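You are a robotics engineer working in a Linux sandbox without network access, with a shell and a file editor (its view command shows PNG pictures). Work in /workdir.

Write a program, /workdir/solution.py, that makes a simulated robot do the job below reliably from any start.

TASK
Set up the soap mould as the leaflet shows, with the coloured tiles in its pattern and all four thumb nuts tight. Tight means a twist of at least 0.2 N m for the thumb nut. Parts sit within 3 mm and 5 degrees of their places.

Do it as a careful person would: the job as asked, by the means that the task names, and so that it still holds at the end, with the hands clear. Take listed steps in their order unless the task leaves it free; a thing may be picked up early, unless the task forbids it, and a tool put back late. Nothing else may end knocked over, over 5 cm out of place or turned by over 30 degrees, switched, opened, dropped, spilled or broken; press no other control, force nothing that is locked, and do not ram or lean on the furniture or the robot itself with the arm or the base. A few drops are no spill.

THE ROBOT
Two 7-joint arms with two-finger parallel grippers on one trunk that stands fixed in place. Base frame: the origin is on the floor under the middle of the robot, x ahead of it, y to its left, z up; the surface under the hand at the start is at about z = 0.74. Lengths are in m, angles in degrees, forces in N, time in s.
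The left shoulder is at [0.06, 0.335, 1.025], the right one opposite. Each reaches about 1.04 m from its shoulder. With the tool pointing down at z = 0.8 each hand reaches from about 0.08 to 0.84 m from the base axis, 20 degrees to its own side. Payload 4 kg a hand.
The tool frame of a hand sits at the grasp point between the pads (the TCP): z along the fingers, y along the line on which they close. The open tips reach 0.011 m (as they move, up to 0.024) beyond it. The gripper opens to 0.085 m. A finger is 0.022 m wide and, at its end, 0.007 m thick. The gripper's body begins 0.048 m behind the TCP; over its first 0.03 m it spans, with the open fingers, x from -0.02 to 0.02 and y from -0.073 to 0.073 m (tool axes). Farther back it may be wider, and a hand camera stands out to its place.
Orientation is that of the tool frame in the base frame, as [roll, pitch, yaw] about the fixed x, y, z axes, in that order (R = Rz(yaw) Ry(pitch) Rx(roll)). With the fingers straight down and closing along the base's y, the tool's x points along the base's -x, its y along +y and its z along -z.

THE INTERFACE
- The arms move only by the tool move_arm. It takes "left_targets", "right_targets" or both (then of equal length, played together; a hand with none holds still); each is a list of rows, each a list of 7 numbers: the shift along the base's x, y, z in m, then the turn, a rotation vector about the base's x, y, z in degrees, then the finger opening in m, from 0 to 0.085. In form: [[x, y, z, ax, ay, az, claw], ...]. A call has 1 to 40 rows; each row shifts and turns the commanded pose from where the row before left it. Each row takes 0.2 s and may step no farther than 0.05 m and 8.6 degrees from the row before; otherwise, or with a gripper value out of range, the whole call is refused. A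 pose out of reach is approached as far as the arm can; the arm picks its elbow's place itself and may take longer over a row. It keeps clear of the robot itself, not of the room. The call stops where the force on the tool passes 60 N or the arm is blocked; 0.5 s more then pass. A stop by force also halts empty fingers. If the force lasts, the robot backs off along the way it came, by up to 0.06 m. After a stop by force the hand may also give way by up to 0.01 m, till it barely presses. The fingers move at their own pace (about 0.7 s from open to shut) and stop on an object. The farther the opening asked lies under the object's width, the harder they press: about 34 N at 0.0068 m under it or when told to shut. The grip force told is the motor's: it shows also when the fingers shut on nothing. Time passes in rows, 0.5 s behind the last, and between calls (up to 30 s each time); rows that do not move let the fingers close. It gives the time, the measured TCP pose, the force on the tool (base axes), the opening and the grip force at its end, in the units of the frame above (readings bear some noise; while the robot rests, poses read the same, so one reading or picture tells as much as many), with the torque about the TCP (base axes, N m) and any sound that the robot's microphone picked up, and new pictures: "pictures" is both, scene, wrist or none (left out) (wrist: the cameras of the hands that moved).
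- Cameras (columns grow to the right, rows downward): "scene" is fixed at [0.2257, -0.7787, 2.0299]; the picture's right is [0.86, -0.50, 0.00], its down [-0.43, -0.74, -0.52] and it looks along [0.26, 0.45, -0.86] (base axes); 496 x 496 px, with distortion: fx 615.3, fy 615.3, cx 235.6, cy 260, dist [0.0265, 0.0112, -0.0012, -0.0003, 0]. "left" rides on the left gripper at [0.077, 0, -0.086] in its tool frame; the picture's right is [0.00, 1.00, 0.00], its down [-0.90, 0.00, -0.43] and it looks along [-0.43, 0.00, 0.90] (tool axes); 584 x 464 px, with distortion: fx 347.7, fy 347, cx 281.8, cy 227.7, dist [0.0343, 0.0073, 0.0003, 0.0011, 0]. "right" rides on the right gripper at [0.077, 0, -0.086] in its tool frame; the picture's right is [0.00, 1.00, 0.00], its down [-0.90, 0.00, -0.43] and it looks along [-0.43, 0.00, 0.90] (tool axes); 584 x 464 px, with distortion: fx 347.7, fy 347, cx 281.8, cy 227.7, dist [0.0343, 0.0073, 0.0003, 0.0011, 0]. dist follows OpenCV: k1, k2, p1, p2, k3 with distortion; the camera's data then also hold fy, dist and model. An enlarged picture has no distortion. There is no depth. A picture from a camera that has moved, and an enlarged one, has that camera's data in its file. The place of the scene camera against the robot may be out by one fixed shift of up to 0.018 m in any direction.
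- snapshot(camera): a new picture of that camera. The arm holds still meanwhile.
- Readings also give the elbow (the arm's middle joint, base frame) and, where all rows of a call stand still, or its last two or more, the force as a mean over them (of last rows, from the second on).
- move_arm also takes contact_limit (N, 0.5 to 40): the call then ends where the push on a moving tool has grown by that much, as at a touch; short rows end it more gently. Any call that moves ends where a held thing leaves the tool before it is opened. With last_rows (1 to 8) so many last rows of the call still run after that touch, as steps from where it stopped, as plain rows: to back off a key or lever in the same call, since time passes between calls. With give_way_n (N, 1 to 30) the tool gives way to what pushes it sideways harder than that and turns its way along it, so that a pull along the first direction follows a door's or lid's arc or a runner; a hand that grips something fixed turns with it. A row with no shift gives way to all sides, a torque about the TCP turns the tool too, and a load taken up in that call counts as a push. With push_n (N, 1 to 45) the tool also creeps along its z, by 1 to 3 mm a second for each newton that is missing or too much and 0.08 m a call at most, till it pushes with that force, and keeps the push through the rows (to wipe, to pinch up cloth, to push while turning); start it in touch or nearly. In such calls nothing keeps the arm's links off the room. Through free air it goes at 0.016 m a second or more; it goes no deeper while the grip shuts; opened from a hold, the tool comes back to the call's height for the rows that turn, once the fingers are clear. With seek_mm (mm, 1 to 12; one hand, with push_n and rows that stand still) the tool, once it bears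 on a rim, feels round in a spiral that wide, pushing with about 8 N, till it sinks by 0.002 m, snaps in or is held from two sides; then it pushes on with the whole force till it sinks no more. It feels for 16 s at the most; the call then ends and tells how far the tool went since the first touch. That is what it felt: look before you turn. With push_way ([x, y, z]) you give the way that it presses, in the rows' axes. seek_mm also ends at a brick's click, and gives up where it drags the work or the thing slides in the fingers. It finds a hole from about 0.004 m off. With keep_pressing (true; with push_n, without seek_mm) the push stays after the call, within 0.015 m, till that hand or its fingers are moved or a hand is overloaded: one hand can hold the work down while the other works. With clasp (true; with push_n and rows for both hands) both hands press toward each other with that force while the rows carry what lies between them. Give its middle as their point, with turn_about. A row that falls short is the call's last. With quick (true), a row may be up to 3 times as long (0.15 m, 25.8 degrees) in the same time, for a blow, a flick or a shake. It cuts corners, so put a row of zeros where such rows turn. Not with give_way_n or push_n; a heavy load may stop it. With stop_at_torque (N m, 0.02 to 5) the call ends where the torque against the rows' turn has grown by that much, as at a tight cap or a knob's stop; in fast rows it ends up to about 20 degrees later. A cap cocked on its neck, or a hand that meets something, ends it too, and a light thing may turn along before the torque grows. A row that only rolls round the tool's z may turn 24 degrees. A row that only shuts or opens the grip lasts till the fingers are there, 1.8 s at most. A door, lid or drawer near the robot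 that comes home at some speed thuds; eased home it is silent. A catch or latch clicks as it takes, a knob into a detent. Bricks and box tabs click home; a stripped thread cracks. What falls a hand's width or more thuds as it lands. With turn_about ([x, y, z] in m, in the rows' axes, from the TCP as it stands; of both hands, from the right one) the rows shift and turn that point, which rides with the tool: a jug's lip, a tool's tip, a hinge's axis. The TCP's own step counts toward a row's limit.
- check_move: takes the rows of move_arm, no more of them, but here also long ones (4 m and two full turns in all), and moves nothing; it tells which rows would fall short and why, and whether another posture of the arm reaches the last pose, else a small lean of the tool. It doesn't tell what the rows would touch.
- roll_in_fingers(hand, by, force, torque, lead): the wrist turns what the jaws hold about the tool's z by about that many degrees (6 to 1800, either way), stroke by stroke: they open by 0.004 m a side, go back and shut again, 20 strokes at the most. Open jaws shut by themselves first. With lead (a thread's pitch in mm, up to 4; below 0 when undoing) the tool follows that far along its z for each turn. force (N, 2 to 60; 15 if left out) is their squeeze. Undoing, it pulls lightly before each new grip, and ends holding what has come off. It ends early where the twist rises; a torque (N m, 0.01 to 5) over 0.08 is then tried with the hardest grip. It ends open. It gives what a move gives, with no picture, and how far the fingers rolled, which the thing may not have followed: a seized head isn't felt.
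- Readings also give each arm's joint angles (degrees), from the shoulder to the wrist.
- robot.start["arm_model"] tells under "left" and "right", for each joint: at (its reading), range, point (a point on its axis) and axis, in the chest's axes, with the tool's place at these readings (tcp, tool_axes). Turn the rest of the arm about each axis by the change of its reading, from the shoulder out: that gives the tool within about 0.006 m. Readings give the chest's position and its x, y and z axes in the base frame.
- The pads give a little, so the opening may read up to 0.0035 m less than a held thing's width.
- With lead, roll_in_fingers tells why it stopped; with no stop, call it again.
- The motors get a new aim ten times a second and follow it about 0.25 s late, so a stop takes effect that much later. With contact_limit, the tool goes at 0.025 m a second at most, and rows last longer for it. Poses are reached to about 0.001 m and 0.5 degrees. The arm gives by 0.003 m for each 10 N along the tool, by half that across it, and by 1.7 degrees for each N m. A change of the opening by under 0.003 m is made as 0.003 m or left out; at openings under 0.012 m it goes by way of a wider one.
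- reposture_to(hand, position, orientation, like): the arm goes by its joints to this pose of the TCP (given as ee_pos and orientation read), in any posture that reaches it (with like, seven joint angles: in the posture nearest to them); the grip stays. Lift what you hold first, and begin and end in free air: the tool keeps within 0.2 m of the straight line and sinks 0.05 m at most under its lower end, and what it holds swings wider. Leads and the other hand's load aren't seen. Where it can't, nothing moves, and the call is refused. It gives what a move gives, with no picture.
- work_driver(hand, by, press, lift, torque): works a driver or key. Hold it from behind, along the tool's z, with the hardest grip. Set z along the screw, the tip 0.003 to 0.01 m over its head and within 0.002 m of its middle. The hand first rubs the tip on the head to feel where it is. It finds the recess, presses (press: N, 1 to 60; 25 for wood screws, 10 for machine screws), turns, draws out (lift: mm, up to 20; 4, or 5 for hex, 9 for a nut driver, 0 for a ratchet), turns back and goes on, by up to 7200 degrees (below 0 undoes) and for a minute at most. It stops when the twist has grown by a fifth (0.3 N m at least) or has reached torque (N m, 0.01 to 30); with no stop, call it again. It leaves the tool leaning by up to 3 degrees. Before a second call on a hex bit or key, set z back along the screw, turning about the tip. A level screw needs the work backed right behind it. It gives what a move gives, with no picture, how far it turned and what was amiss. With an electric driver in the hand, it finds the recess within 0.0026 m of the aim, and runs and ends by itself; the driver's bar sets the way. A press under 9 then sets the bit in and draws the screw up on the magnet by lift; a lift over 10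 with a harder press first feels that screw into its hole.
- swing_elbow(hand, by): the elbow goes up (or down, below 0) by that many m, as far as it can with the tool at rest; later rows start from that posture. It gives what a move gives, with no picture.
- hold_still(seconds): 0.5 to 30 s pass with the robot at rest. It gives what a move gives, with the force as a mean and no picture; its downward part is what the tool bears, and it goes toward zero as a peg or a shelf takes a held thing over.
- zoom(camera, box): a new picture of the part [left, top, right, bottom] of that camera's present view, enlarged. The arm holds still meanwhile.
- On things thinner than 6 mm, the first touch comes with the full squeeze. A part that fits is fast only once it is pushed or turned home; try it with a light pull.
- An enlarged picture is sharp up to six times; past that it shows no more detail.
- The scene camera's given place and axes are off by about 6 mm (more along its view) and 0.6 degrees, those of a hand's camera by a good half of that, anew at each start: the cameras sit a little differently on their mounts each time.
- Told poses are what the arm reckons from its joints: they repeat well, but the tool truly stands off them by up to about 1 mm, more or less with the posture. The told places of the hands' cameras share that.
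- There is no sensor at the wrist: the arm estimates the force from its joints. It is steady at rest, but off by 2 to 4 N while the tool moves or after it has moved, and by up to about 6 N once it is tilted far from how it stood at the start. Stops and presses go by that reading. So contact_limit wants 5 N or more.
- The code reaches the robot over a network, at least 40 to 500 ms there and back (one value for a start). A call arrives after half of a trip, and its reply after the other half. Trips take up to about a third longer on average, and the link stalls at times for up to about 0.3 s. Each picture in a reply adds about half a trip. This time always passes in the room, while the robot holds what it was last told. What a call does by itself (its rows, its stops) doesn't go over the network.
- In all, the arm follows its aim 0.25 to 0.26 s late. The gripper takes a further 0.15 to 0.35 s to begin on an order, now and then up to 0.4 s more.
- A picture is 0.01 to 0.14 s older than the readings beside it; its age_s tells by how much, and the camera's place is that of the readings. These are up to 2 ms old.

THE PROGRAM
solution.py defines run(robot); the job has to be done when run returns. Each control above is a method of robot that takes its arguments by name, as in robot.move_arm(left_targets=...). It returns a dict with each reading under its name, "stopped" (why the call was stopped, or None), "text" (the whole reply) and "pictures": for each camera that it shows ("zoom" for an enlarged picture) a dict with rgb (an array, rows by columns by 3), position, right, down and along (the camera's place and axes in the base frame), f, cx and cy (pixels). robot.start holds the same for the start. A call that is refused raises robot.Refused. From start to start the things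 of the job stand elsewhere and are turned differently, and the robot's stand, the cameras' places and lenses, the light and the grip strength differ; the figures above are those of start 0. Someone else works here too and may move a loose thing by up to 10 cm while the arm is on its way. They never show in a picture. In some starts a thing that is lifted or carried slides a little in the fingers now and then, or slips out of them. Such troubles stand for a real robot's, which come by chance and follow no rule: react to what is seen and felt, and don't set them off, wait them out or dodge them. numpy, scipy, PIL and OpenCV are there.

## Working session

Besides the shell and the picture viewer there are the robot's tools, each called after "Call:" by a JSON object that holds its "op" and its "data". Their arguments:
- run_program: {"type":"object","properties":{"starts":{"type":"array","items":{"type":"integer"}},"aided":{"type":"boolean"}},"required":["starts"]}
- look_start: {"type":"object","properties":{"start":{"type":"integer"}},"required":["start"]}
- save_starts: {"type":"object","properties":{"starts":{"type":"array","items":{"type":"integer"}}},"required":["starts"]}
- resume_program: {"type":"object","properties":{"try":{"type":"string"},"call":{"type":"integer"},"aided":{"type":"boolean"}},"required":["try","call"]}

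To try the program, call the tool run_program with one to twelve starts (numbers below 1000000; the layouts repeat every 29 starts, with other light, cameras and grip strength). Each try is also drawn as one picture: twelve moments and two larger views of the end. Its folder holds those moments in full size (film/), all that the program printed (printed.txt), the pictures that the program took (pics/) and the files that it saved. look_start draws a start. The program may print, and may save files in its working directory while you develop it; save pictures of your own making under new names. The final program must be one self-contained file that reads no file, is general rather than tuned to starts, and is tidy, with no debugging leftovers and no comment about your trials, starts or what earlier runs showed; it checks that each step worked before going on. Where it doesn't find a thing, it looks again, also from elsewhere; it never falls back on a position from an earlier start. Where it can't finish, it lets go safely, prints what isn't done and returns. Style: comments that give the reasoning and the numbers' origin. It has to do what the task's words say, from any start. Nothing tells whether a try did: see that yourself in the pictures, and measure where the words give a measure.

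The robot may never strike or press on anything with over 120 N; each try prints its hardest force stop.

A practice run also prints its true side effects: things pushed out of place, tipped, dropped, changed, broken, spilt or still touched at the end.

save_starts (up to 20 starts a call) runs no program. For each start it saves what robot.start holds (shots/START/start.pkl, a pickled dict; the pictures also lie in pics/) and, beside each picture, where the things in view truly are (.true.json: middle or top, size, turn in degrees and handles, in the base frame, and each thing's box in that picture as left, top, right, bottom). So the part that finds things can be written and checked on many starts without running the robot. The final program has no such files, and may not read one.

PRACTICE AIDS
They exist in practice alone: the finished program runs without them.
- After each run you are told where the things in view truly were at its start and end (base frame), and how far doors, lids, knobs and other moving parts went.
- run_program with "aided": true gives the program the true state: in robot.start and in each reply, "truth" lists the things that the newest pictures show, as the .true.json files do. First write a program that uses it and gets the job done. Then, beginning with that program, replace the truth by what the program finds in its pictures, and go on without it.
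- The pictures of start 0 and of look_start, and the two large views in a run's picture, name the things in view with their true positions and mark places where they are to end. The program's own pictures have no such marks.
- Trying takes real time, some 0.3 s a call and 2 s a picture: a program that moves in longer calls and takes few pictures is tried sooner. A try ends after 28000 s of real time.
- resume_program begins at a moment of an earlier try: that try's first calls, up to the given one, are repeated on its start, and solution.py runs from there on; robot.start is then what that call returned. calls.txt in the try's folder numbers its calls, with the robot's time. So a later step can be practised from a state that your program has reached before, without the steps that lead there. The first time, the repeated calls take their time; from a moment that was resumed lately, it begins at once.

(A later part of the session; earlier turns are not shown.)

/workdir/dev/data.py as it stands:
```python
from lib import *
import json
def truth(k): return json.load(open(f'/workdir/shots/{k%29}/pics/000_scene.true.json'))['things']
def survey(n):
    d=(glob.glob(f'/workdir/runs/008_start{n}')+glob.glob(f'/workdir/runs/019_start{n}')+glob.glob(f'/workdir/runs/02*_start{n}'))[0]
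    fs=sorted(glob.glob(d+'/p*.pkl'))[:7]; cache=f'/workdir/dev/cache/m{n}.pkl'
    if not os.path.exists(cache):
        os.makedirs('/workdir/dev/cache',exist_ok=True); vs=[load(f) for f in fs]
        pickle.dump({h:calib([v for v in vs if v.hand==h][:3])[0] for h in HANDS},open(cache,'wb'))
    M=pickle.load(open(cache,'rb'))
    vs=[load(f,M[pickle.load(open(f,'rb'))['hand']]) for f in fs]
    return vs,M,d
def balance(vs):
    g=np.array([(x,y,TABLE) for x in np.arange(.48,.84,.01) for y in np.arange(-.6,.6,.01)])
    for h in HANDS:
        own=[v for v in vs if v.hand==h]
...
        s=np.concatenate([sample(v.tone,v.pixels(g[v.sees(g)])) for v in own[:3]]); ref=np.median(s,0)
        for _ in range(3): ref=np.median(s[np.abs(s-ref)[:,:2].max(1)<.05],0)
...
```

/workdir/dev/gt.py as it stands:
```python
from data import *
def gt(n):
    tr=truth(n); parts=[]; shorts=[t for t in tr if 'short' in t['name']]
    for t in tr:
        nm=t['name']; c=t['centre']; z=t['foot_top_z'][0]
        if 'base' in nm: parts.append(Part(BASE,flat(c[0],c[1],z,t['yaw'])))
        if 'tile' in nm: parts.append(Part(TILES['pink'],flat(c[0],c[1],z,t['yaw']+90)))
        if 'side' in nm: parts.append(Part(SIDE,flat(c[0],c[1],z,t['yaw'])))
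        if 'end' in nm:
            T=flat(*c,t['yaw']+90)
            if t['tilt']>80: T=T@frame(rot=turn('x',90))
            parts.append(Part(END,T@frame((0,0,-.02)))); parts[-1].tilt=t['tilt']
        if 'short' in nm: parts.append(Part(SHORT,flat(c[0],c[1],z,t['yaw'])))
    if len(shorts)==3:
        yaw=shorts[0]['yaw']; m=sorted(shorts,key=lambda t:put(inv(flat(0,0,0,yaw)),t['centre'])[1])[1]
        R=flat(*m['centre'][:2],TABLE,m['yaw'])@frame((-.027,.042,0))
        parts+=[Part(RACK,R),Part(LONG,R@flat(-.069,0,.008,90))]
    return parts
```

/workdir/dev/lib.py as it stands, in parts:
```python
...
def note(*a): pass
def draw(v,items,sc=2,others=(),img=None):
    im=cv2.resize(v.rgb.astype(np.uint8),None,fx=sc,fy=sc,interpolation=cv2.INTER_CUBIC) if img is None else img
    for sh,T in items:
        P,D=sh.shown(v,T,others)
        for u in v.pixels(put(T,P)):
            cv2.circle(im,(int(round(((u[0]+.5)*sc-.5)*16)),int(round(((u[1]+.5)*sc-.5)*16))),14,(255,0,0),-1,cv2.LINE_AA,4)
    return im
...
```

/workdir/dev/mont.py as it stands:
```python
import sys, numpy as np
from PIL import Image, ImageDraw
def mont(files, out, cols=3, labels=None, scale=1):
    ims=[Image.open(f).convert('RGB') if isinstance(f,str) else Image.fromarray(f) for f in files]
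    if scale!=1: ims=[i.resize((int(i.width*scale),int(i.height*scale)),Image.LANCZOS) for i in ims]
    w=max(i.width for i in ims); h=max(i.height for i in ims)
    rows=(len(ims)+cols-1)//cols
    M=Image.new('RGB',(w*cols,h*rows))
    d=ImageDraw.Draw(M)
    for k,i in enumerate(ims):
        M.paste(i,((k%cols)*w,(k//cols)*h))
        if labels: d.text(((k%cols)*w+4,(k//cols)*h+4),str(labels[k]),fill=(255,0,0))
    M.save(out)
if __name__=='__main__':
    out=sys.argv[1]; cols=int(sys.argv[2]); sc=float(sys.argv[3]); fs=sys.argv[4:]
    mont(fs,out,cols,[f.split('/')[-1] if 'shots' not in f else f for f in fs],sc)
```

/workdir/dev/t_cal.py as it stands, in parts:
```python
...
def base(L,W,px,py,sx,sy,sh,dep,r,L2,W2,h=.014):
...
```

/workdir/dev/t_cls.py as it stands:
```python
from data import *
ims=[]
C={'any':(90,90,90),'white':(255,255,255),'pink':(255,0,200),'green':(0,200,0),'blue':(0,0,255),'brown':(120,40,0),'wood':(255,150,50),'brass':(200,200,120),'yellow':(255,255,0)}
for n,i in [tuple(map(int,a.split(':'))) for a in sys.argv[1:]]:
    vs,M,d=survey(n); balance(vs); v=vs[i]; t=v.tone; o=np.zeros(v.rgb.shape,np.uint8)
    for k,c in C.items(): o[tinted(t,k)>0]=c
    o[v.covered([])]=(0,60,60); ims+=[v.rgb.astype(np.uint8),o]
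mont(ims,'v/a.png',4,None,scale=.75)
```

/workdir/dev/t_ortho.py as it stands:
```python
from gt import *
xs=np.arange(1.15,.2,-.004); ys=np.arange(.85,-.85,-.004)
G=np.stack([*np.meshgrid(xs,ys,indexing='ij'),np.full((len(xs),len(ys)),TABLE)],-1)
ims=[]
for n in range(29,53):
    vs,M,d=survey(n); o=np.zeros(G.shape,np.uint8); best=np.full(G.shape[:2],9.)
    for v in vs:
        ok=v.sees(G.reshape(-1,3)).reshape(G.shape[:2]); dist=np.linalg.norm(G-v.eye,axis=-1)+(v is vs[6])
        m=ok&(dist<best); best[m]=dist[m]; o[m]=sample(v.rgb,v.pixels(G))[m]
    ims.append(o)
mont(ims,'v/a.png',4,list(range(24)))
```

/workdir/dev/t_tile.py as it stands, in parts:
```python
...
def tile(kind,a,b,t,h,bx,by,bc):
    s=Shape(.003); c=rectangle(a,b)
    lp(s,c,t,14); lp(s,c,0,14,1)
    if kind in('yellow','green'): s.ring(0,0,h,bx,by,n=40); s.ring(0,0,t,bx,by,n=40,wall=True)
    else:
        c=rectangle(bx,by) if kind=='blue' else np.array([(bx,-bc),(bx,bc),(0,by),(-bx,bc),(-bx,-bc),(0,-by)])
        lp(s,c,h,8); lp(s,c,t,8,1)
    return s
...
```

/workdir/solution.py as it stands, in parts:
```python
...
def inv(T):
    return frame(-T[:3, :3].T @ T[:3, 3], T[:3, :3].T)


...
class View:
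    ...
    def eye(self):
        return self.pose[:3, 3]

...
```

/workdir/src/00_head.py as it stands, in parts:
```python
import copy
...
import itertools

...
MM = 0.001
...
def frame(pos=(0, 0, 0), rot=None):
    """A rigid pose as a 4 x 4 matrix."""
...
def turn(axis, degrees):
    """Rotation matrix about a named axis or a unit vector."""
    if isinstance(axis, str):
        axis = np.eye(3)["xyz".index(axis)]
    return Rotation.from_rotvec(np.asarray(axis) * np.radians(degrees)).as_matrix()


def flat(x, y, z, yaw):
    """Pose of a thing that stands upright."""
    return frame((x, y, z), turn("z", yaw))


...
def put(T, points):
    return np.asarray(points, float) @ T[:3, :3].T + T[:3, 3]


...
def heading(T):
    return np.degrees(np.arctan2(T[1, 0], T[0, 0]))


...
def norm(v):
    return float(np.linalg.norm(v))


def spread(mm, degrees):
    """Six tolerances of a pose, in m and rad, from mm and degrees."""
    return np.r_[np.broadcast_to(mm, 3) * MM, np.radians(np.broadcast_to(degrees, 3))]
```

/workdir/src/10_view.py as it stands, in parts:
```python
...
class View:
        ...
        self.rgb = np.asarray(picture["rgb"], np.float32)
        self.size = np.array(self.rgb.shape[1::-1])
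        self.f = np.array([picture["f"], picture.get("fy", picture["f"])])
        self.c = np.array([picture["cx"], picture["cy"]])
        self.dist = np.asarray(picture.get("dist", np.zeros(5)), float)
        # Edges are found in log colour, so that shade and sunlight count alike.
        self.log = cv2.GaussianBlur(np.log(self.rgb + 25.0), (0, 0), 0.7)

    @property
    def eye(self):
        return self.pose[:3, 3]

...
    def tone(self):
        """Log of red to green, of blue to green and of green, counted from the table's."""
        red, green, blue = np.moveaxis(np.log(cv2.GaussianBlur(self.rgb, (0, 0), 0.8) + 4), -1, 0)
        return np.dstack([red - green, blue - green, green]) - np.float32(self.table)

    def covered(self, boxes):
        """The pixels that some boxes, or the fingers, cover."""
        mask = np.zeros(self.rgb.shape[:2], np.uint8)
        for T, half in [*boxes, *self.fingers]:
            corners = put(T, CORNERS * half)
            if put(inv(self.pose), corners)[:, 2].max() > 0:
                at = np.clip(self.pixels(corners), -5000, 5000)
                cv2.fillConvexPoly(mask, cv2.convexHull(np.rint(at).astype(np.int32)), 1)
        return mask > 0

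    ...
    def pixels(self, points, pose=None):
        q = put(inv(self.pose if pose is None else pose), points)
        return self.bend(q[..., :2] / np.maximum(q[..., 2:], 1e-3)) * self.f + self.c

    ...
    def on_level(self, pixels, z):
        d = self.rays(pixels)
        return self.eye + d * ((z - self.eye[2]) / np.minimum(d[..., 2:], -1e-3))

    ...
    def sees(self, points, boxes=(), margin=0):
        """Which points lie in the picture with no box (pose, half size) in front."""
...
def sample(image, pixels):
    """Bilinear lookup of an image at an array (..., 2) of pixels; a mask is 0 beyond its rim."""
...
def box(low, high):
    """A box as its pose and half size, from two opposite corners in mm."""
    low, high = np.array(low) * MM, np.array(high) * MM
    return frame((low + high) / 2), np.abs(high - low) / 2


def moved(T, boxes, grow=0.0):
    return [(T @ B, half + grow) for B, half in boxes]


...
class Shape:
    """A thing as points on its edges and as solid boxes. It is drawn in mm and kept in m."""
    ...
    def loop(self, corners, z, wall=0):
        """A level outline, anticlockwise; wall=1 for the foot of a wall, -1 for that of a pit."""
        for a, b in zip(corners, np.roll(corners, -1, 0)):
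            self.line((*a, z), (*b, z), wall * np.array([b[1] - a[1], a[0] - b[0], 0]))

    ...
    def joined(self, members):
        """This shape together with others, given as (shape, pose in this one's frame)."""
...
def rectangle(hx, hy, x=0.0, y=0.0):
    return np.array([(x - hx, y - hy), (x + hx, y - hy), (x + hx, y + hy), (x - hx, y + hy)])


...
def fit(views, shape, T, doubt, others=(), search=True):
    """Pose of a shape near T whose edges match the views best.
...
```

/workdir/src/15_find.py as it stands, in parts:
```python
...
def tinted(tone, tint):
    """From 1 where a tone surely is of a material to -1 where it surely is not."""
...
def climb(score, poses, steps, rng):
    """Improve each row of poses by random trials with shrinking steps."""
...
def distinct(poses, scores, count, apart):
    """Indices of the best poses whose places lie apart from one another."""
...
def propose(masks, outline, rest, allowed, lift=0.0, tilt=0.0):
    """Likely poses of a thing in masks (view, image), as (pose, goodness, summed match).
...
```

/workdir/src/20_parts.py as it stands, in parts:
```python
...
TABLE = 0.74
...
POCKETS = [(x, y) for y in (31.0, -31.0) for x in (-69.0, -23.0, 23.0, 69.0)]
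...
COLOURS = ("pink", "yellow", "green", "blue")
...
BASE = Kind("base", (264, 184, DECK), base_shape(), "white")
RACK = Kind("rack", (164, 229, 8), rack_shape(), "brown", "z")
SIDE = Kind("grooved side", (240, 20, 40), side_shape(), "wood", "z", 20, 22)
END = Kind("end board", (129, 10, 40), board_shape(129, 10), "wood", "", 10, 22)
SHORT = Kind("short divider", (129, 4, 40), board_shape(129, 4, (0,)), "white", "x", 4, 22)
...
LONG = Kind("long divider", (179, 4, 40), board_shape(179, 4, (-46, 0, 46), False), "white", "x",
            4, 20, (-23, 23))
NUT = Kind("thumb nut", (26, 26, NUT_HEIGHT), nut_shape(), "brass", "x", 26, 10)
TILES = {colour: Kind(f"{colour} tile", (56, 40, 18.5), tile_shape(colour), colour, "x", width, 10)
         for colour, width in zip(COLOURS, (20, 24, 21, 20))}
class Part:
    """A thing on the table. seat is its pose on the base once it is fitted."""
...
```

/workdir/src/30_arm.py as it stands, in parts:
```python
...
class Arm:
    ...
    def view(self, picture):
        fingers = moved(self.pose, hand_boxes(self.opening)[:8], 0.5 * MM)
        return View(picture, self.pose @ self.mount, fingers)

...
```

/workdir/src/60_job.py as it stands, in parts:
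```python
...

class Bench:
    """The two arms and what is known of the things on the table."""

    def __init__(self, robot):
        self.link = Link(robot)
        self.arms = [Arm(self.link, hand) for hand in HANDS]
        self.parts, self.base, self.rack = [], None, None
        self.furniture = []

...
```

View /workdir/dev/v/a.png

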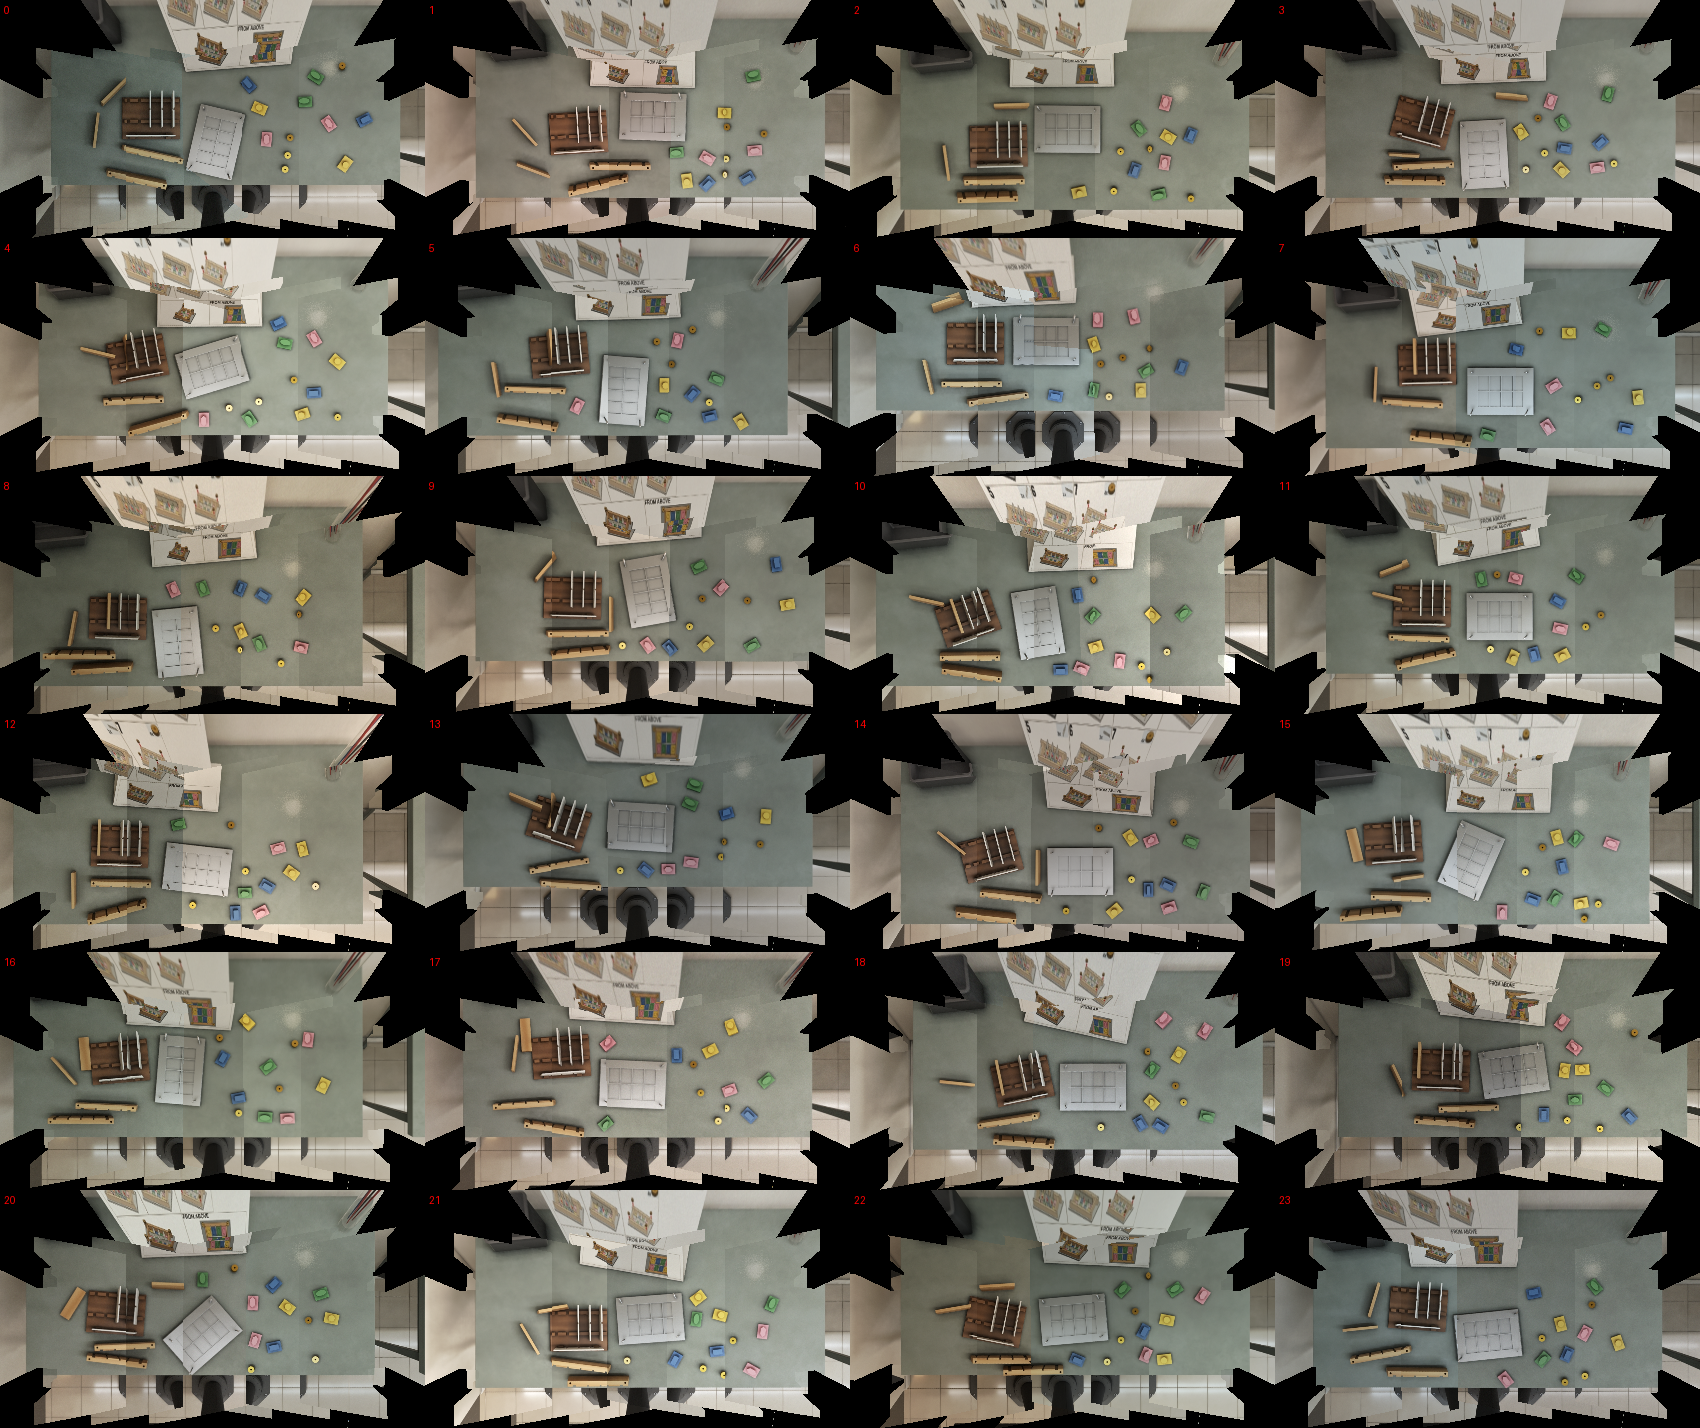

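```bash
cd /workdir
cat > src/25_leaflet.py <<'EOF'


# ----------------------------------------------------------------- leaflet
# A tent card, 423 wide, whose face of 300 leans back at 60 degrees. Its frame lies in the
# middle of the face's foot, x away from the robot.

FACE = frame(rot=turn("y", -60) @ turn("z", -90))     # x to the reader's right, y up the face
PANEL = FACE @ frame((0.101, 0.0453, 0))              # middle of the drawing "from above"
PANEL_SCALE = 0.374
CARD = [(FACE @ B, half) for B, half in [box((-212, 0, -60), (212, 300, 0))]]


def card_shape():
    shape = Shape(10)
    shape.loop(rectangle(211.5, 150, 0, 150), 0)
    return shape


def panel_match(view, poses):
    """How well cards at poses (x, y, heading) match the drawing, and each pocket's colours."""
    cells = np.concatenate([rectangle(13, 20, x, y) for x, y in POCKETS])
    boards = [(x, y) for x in (-70, -25, 25, 70) for y in (-70, 70)]
    boards += [(x, y) for x in (-95, 95) for y in (-40, -15, 15, 40)]
    R = Rotation.from_euler("z", poses[:, 2:], degrees=True).as_matrix()

    def shows(spots, tints):
        spots = put(PANEL, np.c_[spots, np.zeros(len(spots))] * PANEL_SCALE * MM)
        world = spots @ R.transpose(0, 2, 1) + np.c_[poses[:, :2], np.full(len(R), TABLE)][:, None]
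        tone = sample(view.tone, view.pixels(world))
        return np.stack([tinted(tone, tint) for tint in tints], -1)

    colours = shows(cells, COLOURS).reshape(len(R), 8, 4, 4).mean(2)
    return (2 * colours.max(2).mean(1) + shows(boards, ["wood"]).mean((1, 2))) / 3, colours


def find_card(view, near=None):
    """The card's pose, from the drawing of the tiles in a view, and how well that matches."""
    rng = np.random.default_rng(0)
    if near is None:
        cold = np.maximum(tinted(view.tone, "blue"), tinted(view.tone, "green")) > 0
        seeds = view.on_level(np.argwhere(cold)[:, ::-1], TABLE + PANEL[2, 3])[:, :2]
        if not len(seeds):
            return None, -1.0
        yaw = rng.uniform(-30, 30, 6000)
        middles = seeds[rng.integers(len(seeds), size=len(yaw))] + rng.normal(0, 0.008, (len(yaw), 2))
        offset = Rotation.from_euler("z", yaw[:, None], degrees=True).apply(PANEL[:3, 3])[:, :2]
        poses = np.c_[middles - offset, yaw]
        poses = poses[distinct(poses, panel_match(view, poses)[0], 8, 0.01)]
    else:
        poses = np.tile([*near[:2, 3], heading(near)], (4, 1))
    poses = climb(lambda trials: panel_match(view, trials)[0], poses, (0.004, 0.003, 2), rng)
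    scores = panel_match(view, poses)[0]
    x, y, yaw = poses[scores.argmax()]
    return flat(x, y, TABLE, yaw), scores.max()


def read_pattern(view, card):
    """The colour of each pocket, or None unless each is plain and each colour comes twice."""
    colours = panel_match(view, np.array([[*card[:2, 3], heading(card)]]))[1][0]
    ranked = np.sort(colours, 1)
    pattern = [COLOURS[k] for k in colours.argmax(1)]
    plain = (ranked[:, -1] - ranked[:, -2]).min() > 0.7
    return pattern if plain and sorted(pattern) == sorted(COLOURS * 2) else None
EOF
python - <<'EOF'
s=open('/workdir/src/10_view.py').read()
a=s.index("    @property\n    def tone"); b=s.index("    def covered")
s=s[:a]+'''    @functools.cached_property
    def tone(self):
        """Log of red to green, of blue to green and of green, counted from the table's."""
        red, green, blue = np.moveaxis(np.log(cv2.GaussianBlur(self.rgb, (0, 0), 0.8) + 4), -1, 0)
        return np.dstack([red - green, blue - green, green]) - np.float32(self.table)

'''+s[b:]
open('/workdir/src/10_view.py','w').write(s)
s=open('/workdir/src/00_head.py').read().replace("import copy\n","import copy\nimport functools\n")
open('/workdir/src/00_head.py','w').write(s)
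s=open('/workdir/dev/data.py').read()
s=s.replace("for v in own: v.table=np.zeros(3)","for v in own: v.table=np.zeros(3); v.__dict__.pop('tone',0)").replace("for v in own: v.table=ref","for v in own: v.table=ref; v.__dict__.pop('tone',0)")
open('/workdir/dev/data.py','w').write(s)
EOF
cd dev; cat > t_card.py <<'EOF'
from gt import *
import time
ims=[]; sh=card_shape()
for n in range(29,53):
    vs,M,d=survey(n); balance(vs); v=vs[6]; t=time.time()
    T,s=find_card(v); pat=read_pattern(v,T); t=time.time()-t
    F,share,k=fit(vs[1:3]+vs[4:],sh,T@FACE,spread((10,4,4),(0,0,0))+0) if 0 else (T@FACE,0,0)
    print(n,f'{t:.1f}s {s:.2f}',T[:2,3].round(3),round(heading(T),1),pat and ''.join(c[0] for c in pat))
    im=draw(v,[(sh,F)],1)
    for u in v.pixels(put(T@PANEL,np.c_[POCKETS,np.zeros(8)]*PANEL_SCALE*MM)): cv2.circle(im,tuple(np.rint(u).astype(int)),1,(0,0,0),-1)
    ims.append(im[:360,40:560])
mont(ims[::2],'v/a.png',4,None,.9)
EOF
python t_card.py
```

```text
29 0.1s 0.83 [ 0.887 -0.101] 1.6 ybgppgby
30 0.1s 0.91 [ 0.803 -0.019] 0.1 ybgppgby
31 0.1s 0.89 [0.807 0.005] -1.5 ybgppgby
32 0.1s 0.89 [ 0.828 -0.023] 0.2 ybgppgby
33 0.1s 0.90 [0.802 0.014] -2.0 ybgppgby
34 0.1s 0.88 [0.833 0.04 ] 0.3 ybgppgby
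35 0.1s 0.83 [0.883 0.16 ] 2.4 ybgppgby
36 0.1s 0.88 [0.781 0.071] 9.7 ybgppgby
37 0.1s 0.64 [0.821 0.035] -2.0 ybgppgby
38 0.1s 0.83 [ 0.89  -0.046] 6.4 ybgppgby
39 0.1s 0.94 [ 0.782 -0.069] -1.7 ybgppgby
40 0.1s 0.84 [ 0.834 -0.004] 10.3 ybgppgby
41 0.1s 0.96 [0.768 0.19 ] -0.5 ybgppgby
42 0.1s 0.73 [ 0.964 -0.009] -4.9 ybgppgby
43 0.1s 1.00 [ 0.767 -0.149] -8.1 ybgppgby
44 0.1s 0.91 [ 0.759 -0.041] -1.1 ybgppgby
45 0.1s 0.82 [0.852 0.14 ] -2.8 ybgppgby
46 0.1s 0.84 [0.872 0.063] -3.8 ybgppgby
47 0.1s 0.92 [ 0.831 -0.05 ] -13.1 ybgppgby
48 0.1s 0.86 [ 0.881 -0.017] -7.4 ybgppgby
49 0.1s 0.84 [0.891 0.074] 2.5 ybgppgby
50 0.1s 0.91 [0.823 0.024] -9.7 ybgppgby
51 0.1s 0.87 [ 0.856 -0.137] -5.2 ybgppgby
52 0.1s 0.89 [0.845 0.097] 0.0 ybgppgby
```

View /workdir/dev/v/a.png

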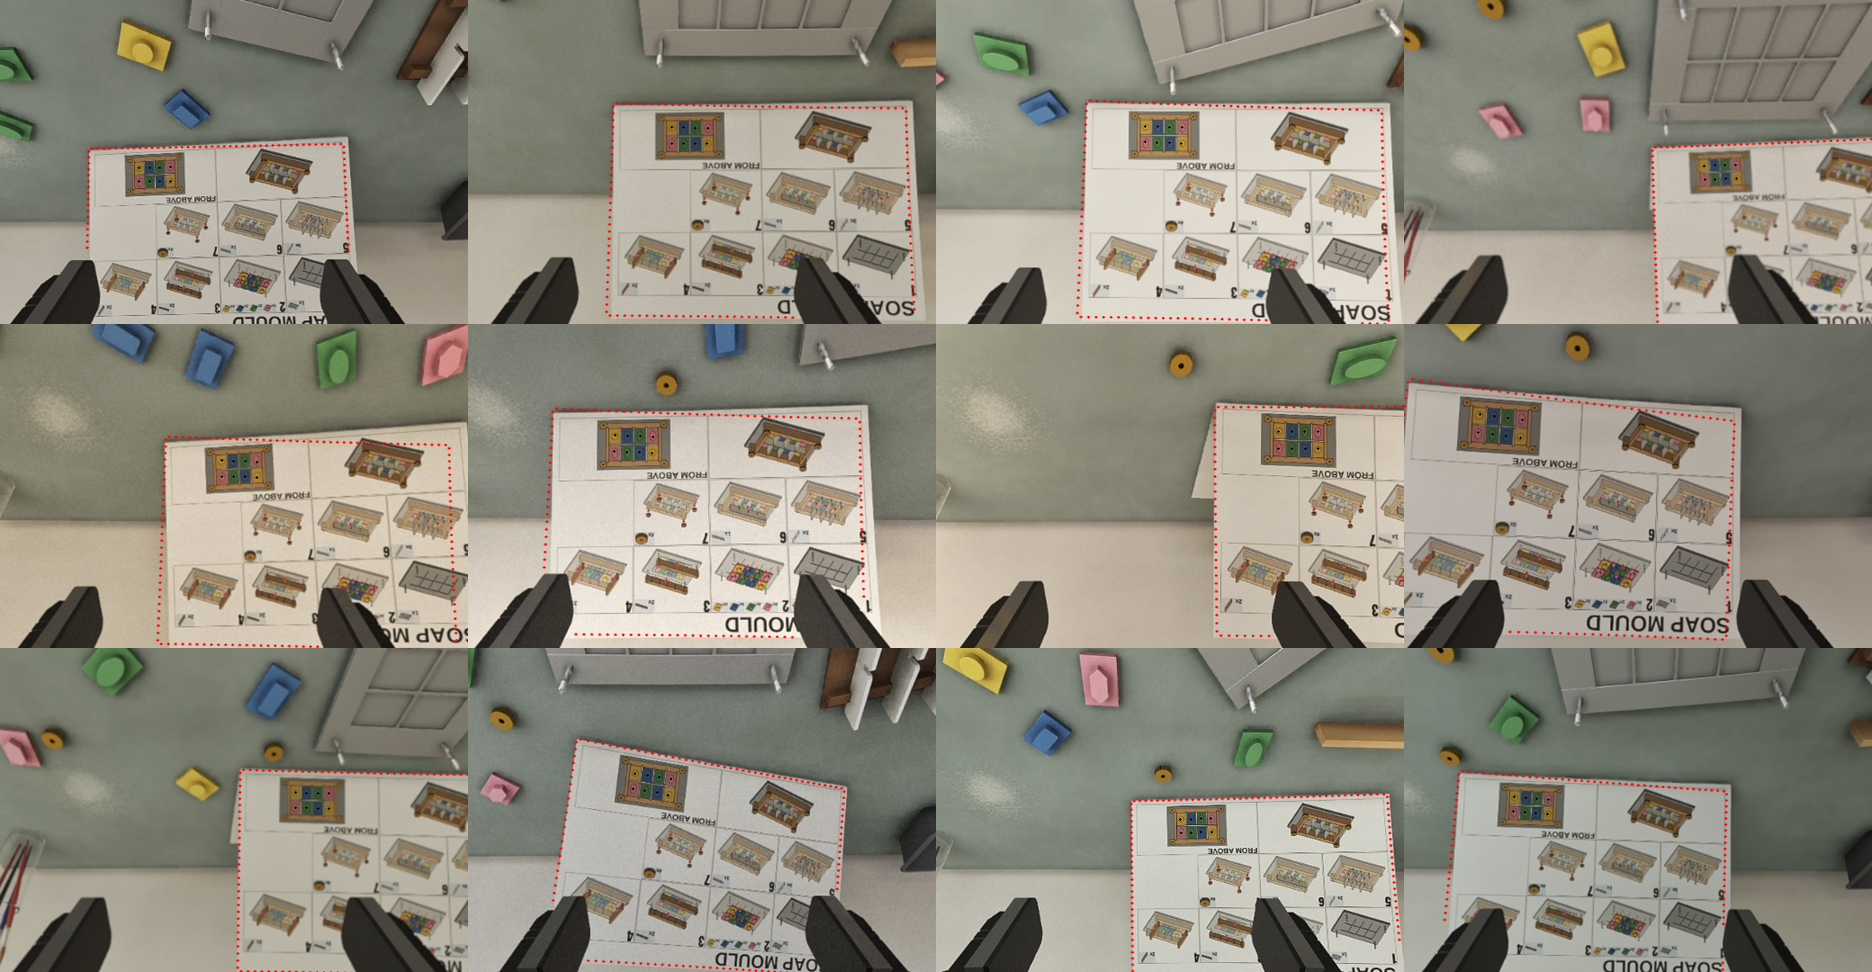

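```bash
cd /workdir; python - <<'EOF'
s=open('src/25_leaflet.py').read()
a=s.index("CARD = "); b=s.index("def panel_match")
s=s[:a]+'''CARD = moved(FACE, [box((-212, 0, -60), (212, 300, 0))])


def card_shape():
    """The rim of the face, and that of the base in the drawing."""
    face, panel = Shape(10), Shape(4)
    face.loop(rectangle(211.5, 150, 0, 150), 0)
    panel.loop(rectangle(132, 92) * PANEL_SCALE, 0)
    return Shape(10).joined([(face, FACE), (panel, PANEL)])


'''+s[b:]
a=s.index("def find_card"); b=s.index("def read_pattern")
s=s[:a]+'''def find_card(view):
    """The card's pose, from the drawing of the tiles and the card's rim; None if it is not seen."""
    cold = np.maximum(tinted(view.tone, "blue"), tinted(view.tone, "green")) > 0
    seeds = view.on_level(np.argwhere(cold)[:, ::-1], TABLE + PANEL[2, 3])[:, :2]
    if not len(seeds):
        return None
    rng = np.random.default_rng(0)
    yaw = rng.uniform(-30, 30, 8000)
    middles = seeds[rng.integers(len(seeds), size=len(yaw))] + rng.normal(0, 0.008, (len(yaw), 2))
    offset = Rotation.from_euler("z", yaw[:, None], degrees=True).apply(PANEL[:3, 3])[:, :2]
    poses = np.c_[middles - offset, yaw]
    poses = poses[distinct(poses, panel_match(view, poses)[0], 12, 0.006)]
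    poses = climb(lambda trials: panel_match(view, trials)[0], poses, (0.006, 0.003, 4), rng)
    x, y, yaw = poses[panel_match(view, poses)[0].argmax()]
    T, share, _ = fit([view], card_shape(), flat(x, y, TABLE, yaw), spread((15, 8, 0), (0, 0, 8)))
    note("card", share)  #dev
    return T if share > 0.4 else None


'''+s[b:]
open('src/25_leaflet.py','w').write(s)
EOF
cd dev; cat > t_card.py <<'EOF'
import lib
from gt import *
lib.note=print
ims=[]; cr=[]; sh=card_shape()
for n in range(29,53):
    vs,M,d=survey(n); balance(vs); v=vs[6]
    T=find_card(v); pat=read_pattern(v,T)
    print(n,T[:2,3].round(3),round(heading(T),1),pat and ''.join(c[0] for c in pat),panel_match(v,np.array([[*T[:2,3],heading(T)]]))[0].round(2))
    im=draw(v,[(sh,T)],1); ims.append(im[:360,40:560])
    g=np.stack([*np.meshgrid(np.arange(-60,60,.5),np.arange(45,-45,-.5)),np.zeros((180,240))],-1)*MM
    cr.append(sample(v.rgb,v.pixels(put(T@PANEL,g))).astype(np.uint8))
mont(ims[::4],'v/b.png',3,None,.9); mont(cr,'v/a.png',6,list(range(29,53)))
a=cv2.imread('v/a.png'); b=cv2.imread('v/b.png'); cv2.imwrite('v/a.png',np.vstack([a,cv2.resize(b,(a.shape[1],b.shape[0]))]))
EOF
python t_card.py | paste - -
```

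```text
card 0.7611940298507462	29 [ 0.882 -0.103] 4.5 ybgppgby [0.83]
card 0.8591549295774648	30 [ 0.804 -0.018] -0.6 ybgppgby [0.85]
card 0.8809523809523809	31 [0.802 0.004] 1.1 ybgppgby [0.83]
card 0.780373831775701	32 [ 0.824 -0.023] 2.8 ybgppgby [0.83]
card 0.815668202764977	33 [0.797 0.013] 1.0 ybgppgby [0.88]
card 0.8221153846153846	34 [0.829 0.039] 2.4 ybgppgby [0.83]
card 0.8963414634146342	35 [0.881 0.16 ] 3.3 ybgppgby [0.77]
card 0.8595505617977528	36 [0.785 0.07 ] 7.3 ybgppgby [0.86]
card 0.8578431372549019	37 [0.807 0.031] 5.7 ybgppgby [0.83]
card 0.8380952380952381	38 [ 0.891 -0.045] 5.1 ybgppgby [0.83]
card 0.8536585365853658	39 [ 0.775 -0.07 ] 2.4 ybgppgby [0.87]
card 0.8798076923076923	40 [ 0.831 -0.005] 11.5 ybgppgby [0.82]
card 0.9463087248322147	41 [0.773 0.191] -3.3 ybgppgby [0.9]
card 0.8229665071770335	42 [ 0.957 -0.01 ] -1.6 ybgppgby [0.6]
card 0.7358490566037735	43 [ 0.76 -0.15] -4.5 ybgppgby [0.91]
card 0.8564593301435407	44 [ 0.757 -0.041] 0.2 ybgppgby [0.86]
card 0.8869047619047619	45 [0.851 0.14 ] -3.0 ybgppgby [0.8]
card 0.8878048780487805	46 [0.87  0.062] -3.0 ybgppgby [0.82]
card 0.8267326732673267	47 [ 0.829 -0.05 ] -12.1 ybgppgby [0.9]
card 0.8436018957345972	48 [ 0.878 -0.018] -6.0 ybgppgby [0.83]
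card 0.8960396039603961	49 [0.889 0.074] 2.8 ybgppgby [0.83]
card 0.8720379146919431	50 [0.822 0.025] -9.3 ybgppgby [0.89]
card 0.8308457711442786	51 [ 0.851 -0.138] -2.4 ybgppgby [0.83]
card 0.8959537572254336	52 [0.844 0.097] 0.4 ybgppgby [0.86]
```

View /workdir/dev/v/a.png

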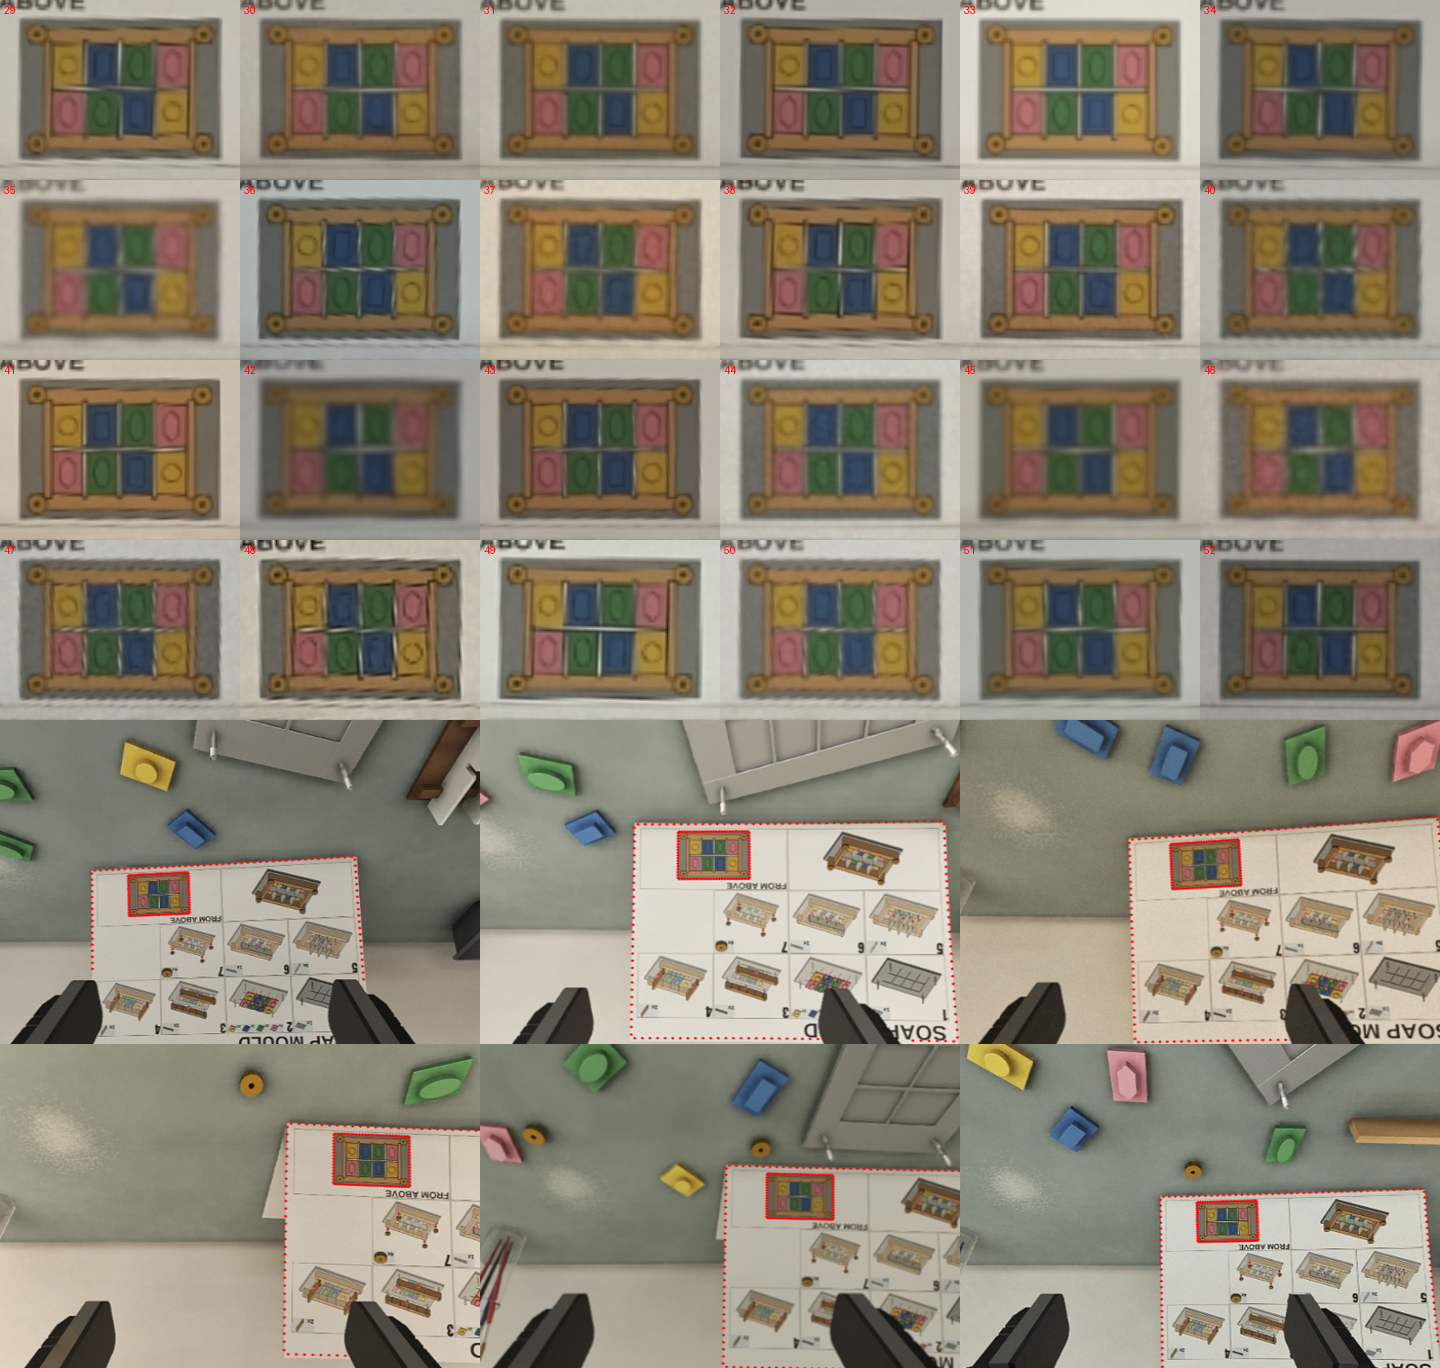

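```bash
cd /workdir
cat > src/40_scene.py <<'EOF'


# ------------------------------------------------------------------- scene

# The part of the table that the arms can work on, in cells of 1 cm.
CELLS = np.stack([*np.meshgrid(np.arange(0.2, 1.0, 0.01), np.arange(-0.8, 0.8, 0.01), indexing="ij"),
                  np.full((80, 160), TABLE)], -1)
ON_FACE = turn("x", 90)


def table_tone(views):
    """The table's tone in a camera: the commonest one in the middle of the work area."""
    spots = CELLS[28:64, 20:140].reshape(-1, 3)
    tones = np.concatenate([sample(v.tone, v.pixels(spots[v.sees(spots)])) for v in views])
    tone = np.median(tones, 0)
    for _ in range(3):
        apart = np.abs(tones - tone)[:, :2].max(1)
        tone = np.median(tones[apart <= max(0.05, apart.min())], 0)
    return tone


class Scene:
    """What is known of the things on the table, and how they are found in views."""

    def __init__(self):
        self.parts, self.base, self.rack, self.card = [], None, None, []
        self.ground = np.zeros(CELLS.shape[:2])       # distance to the table's rim or a strange thing

    def things(self, *but):
        return [p for p in (self.base, self.rack, *self.parts) if p is not None and p not in but]

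    def obstacles(self, point, *but, within=0.36):
        near = [p for p in self.things(*but) if norm(p.middle - point) < within]
        return moved(np.eye(4), self.card, 8 * MM) + [b for p in near for b in p.bulk]

    def screens(self, *but):
        """The boxes that may hide an edge."""
        return [b for p in self.things(*but) for b in moved(np.eye(4), p.solids, -0.15 * MM)]

    def mould(self):
        return BASE.shape.joined([(p.kind.shape, p.seat) for p in self.parts if p.seat is not None])

    def set_base(self, T):
        self.base.pose = T
        for p in self.parts:
            if p.seat is not None:
                p.pose = T @ p.seat

    def map_ground(self, views):
        spots = CELLS.reshape(-1, 3)
        known = np.zeros(len(spots), bool)
        for p in self.things():
            known |= (np.abs(put(inv(p.pose @ p.kind.hull[0]), spots)) < p.kind.hull[1] + 0.025).all(1)
        bare = np.zeros(len(spots), bool)
        for view in views:
            bare |= view.sees(spots) & (sample(tinted(view.tone, None), view.pixels(spots)) < 0)
        bare, known = bare.reshape(CELLS.shape[:2]), known.reshape(CELLS.shape[:2])
        # The table's front rim runs across the robot: its rows are the ones that are mostly bare.
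        table = ndimage.binary_closing(bare | known, iterations=2)
        table[:np.argmax((bare | known)[:, 30:130].mean(1) > 0.7)] = False
        labels, _ = ndimage.label(table)
        table = ndimage.binary_fill_holes(labels == np.bincount(labels[table]).argmax())
        self.ground = ndimage.distance_transform_edt(table) * 0.01

    def inland(self, points):
        """How far points lie inside the free part of the table."""
        at = (np.asarray(points)[..., :2] - CELLS[0, 0, :2]) / 0.01
        return ndimage.map_coordinates(self.ground, np.moveaxis(at, -1, 0), order=1)

    def masks(self, kind, views, *but):
        """Each view with where it shows the kind's colour; 0 where a known thing is in the way."""
        known = self.things(*but)
        alike = {"brass": ("brass", "yellow", "wood")}.get(kind.tint, (kind.tint,))
        tall = [b for p in known if p.kind not in (BASE, RACK) for b in p.bulk]
        same = [b for p in known if p.kind.tint in alike for b in moved(np.eye(4), p.bulk, 2 * MM)]
        masks = []
        for view in views:
            mask = tinted(view.tone, kind.tint)
            mask[view.covered(tall) & (mask < 0) | view.covered(same + self.card)] = 0
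            masks.append((view, mask))
        return masks

    def sharpen(self, kind, views, T, doubt, *but):
        """Fit a pose that is known by its outline to the edges; also tells the ways round apart."""
        middle = put(T, kind.hull[0][:3, 3])
        views = sorted((v for v in views if v.sees(middle[None], margin=5)[0]),
                       key=lambda v: norm(v.eye - middle))[:2] or views
        fits = []
        for flip in kind.flips:
            # The doubt is given in upright axes; a part on its face has y and z swapped.
            own = np.abs(np.rint((frame(rot=turn("z", -heading(T))) @ T @ flip)[:3, :3])).T
            fits.append(fit(views, kind.shape, T @ flip, np.r_[own @ doubt[:3], own @ doubt[3:]],
                            self.screens(*but)))
        note("    flips", kind.name, [round(f[1], 2) for f in fits])  #dev
        return max(fits, key=lambda f: f[1])[:2]

    def find(self, kind, views, rests, allowed, *but):
        """The best match for a thing of a kind that is not known yet, or None.

        rests: the ways (rotation, lift, tilt) in which it may lie."""
        masks = self.masks(kind, views, *but)
        found = [(good, T, spread((4, 4, 4 * (lift > 0)), (4 * (tilt > 0), 4 * (tilt > 0), 4)))
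                 for rest, lift, tilt in rests
                 for T, good, _ in propose(masks, kind.outline, rest, allowed, lift, tilt)]
        for good, T, doubt in sorted(found, key=lambda f: -f[0])[:3]:
            if good > 0.5:
                T, share = self.sharpen(kind, views, T, doubt, *but)
                note("  found", kind.name, good, share, T[:3, 3])  #dev
                if share > 0.4:
                    return T
        return None
EOF
python - <<'EOF'
s=open('/workdir/src/60_job.py').read()
s=s[:s.index("class Bench:")]
open('/workdir/dev/old60.py','w').write(open('/workdir/src/60_job.py').read())
open('/workdir/src/60_job.py','w').write(s)
EOF
cd dev; cat > t_scene.py <<'EOF'
import lib
from gt import *
import time
log=[]
lib.note=lambda *a: log.append(a)
allowed=lambda p:(p[:,0]>.2)&(p[:,0]<1)&(np.abs(p[:,1])<.8)
I=np.eye(3)
for n in map(int,sys.argv[1:]):
    vs,M,d=survey(n); balance(vs); G=gt(n); s=Scene(); t=time.time()
    s.card=moved(find_card(vs[6]),CARD); vs=vs[:6]; o=[]
    for kind,count in [(BASE,1),(RACK,1),(SHORT,3),(LONG,1),(SIDE,2),(END,2),*[(k,2) for k in TILES.values()],(NUT,4)]:
        rests={END:[(I,.008,7),(ON_FACE,.008,7)],SHORT:[(I,.01,0)],LONG:[(I,.01,0)]}.get(kind,[(I,0,0)])
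        for _ in range(count):
            log.clear(); T=s.find(kind,vs,rests,allowed)
            if T is None: o.append(f'{kind.name[:3]}:NONE'); continue
            p=Part(kind,T)
            if kind is BASE: s.base=p
            elif kind is RACK: s.rack=p
            else: s.parts.append(p)
            q=[q for q in G if q.kind is kind or q.kind.tile and kind.tile]
            e=min([norm(p.middle-x.middle) for x in q]+[.099])*1e3
            f=log[-2][2]
            o.append(f'{kind.name[:3]}:{log[-1][2]*100:.0f}/{"-".join(f"{x*100:.0f}" for x in f)}/{e:.0f}')
    s.map_ground(vs)
    print(n,f'{time.time()-t:.0f}s',*o); pickle.dump(([(p.kind.name,p.pose) for p in s.things()],s.card,s.ground),open(f'cache/s{n}.pkl','wb'))
EOF
python t_scene.py 29 35 42 44 48
```

```text
29 6s bas:70/95/1 rac:83/97-97/1 sho:79/94-98/99 sho:85/92-97/2 sho:78/92-92/1 lon:NONE gro:83/99-76/1 gro:82/98-77/2 end:81/98/2 end:73/99/1 pin:88/100-80/1 pin:85/99-77/1 yel:89/100-66/1 yel:89/98-67/1 gre:92/97-91/1 gre:89/97-81/1 blu:91/99-89/1 blu:89/96-75/1 thu:87/100-96/99 thu:85/100-88/99 thu:83/99-94/99 thu:77/100-100/99
35 5s bas:NONE rac:86/97-97/1 sho:82/80-88/99 sho:85/94-92/2 sho:51/38-42/99 lon:NONE gro:83/98-80/1 gro:78/98-75/0 end:89/100/2 end:82/99/9 pin:90/84-74/3 pin:80/86-86/7 yel:92/96-75/2 yel:91/97-77/1 gre:92/94-74/0 gre:92/95-79/2 blu:90/98-87/1 blu:89/95-92/2 thu:91/97-88/99 thu:89/94-93/99 thu:86/94-93/99 thu:85/86-78/99
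42 5s bas:50/98/1 rac:78/96-95/2 sho:82/75-74/2 sho:NONE sho:NONE lon:NONE gro:81/98-68/1 gro:57/75-97/1 end:83/95/2 end:66/77/99 pin:91/98-85/1 pin:84/98-84/0 yel:86/97-76/0 yel:84/80-87/8 gre:87/99-71/1 gre:84/94-99/5 blu:92/95-88/1 blu:89/99-97/1 thu:91/99-85/99 thu:87/99-78/99 thu:81/100-95/99 thu:73/94-79/99
44 5s bas:66/91/0 rac:83/96-95/1 sho:76/79-82/97 sho:83/94-94/1 sho:55/96-96/0 lon:NONE gro:81/99-69/1 gro:77/77-95/1 end:89/96/1 end:88/100/1 pin:88/96-71/2 pin:88/90-83/0 yel:91/88-70/2 yel:88/97-86/3 gre:92/93-86/2 gre:85/93-96/5 blu:90/97-75/2 blu:86/97-97/2 thu:87/96-89/99 thu:84/100-100/99 thu:79/94-85/99 thu:77/95-88/99
48 5s bas:65/100/1 rac:76/91-90/0 sho:82/98-100/97 sho:71/93-96/1 sho:65/95-95/1 lon:NONE gro:80/98-75/0 gro:69/81-97/1 end:89/100/1 end:74/99/1 pin:88/99-84/1 pin:83/97-99/8 yel:92/99-88/1 yel:90/100-90/1 gre:92/99-95/1 gre:73/100-90/1 blu:89/99-74/1 blu:89/97-89/1 thu:90/99-90/99 thu:88/100-99/99 thu:84/100-86/99 thu:77/100-100/99
```

```bash
cd /workdir/dev; python t_cls.py 35:2 35:5 42:2 42:5 48:2 44:5
```

```text
(no output)
```

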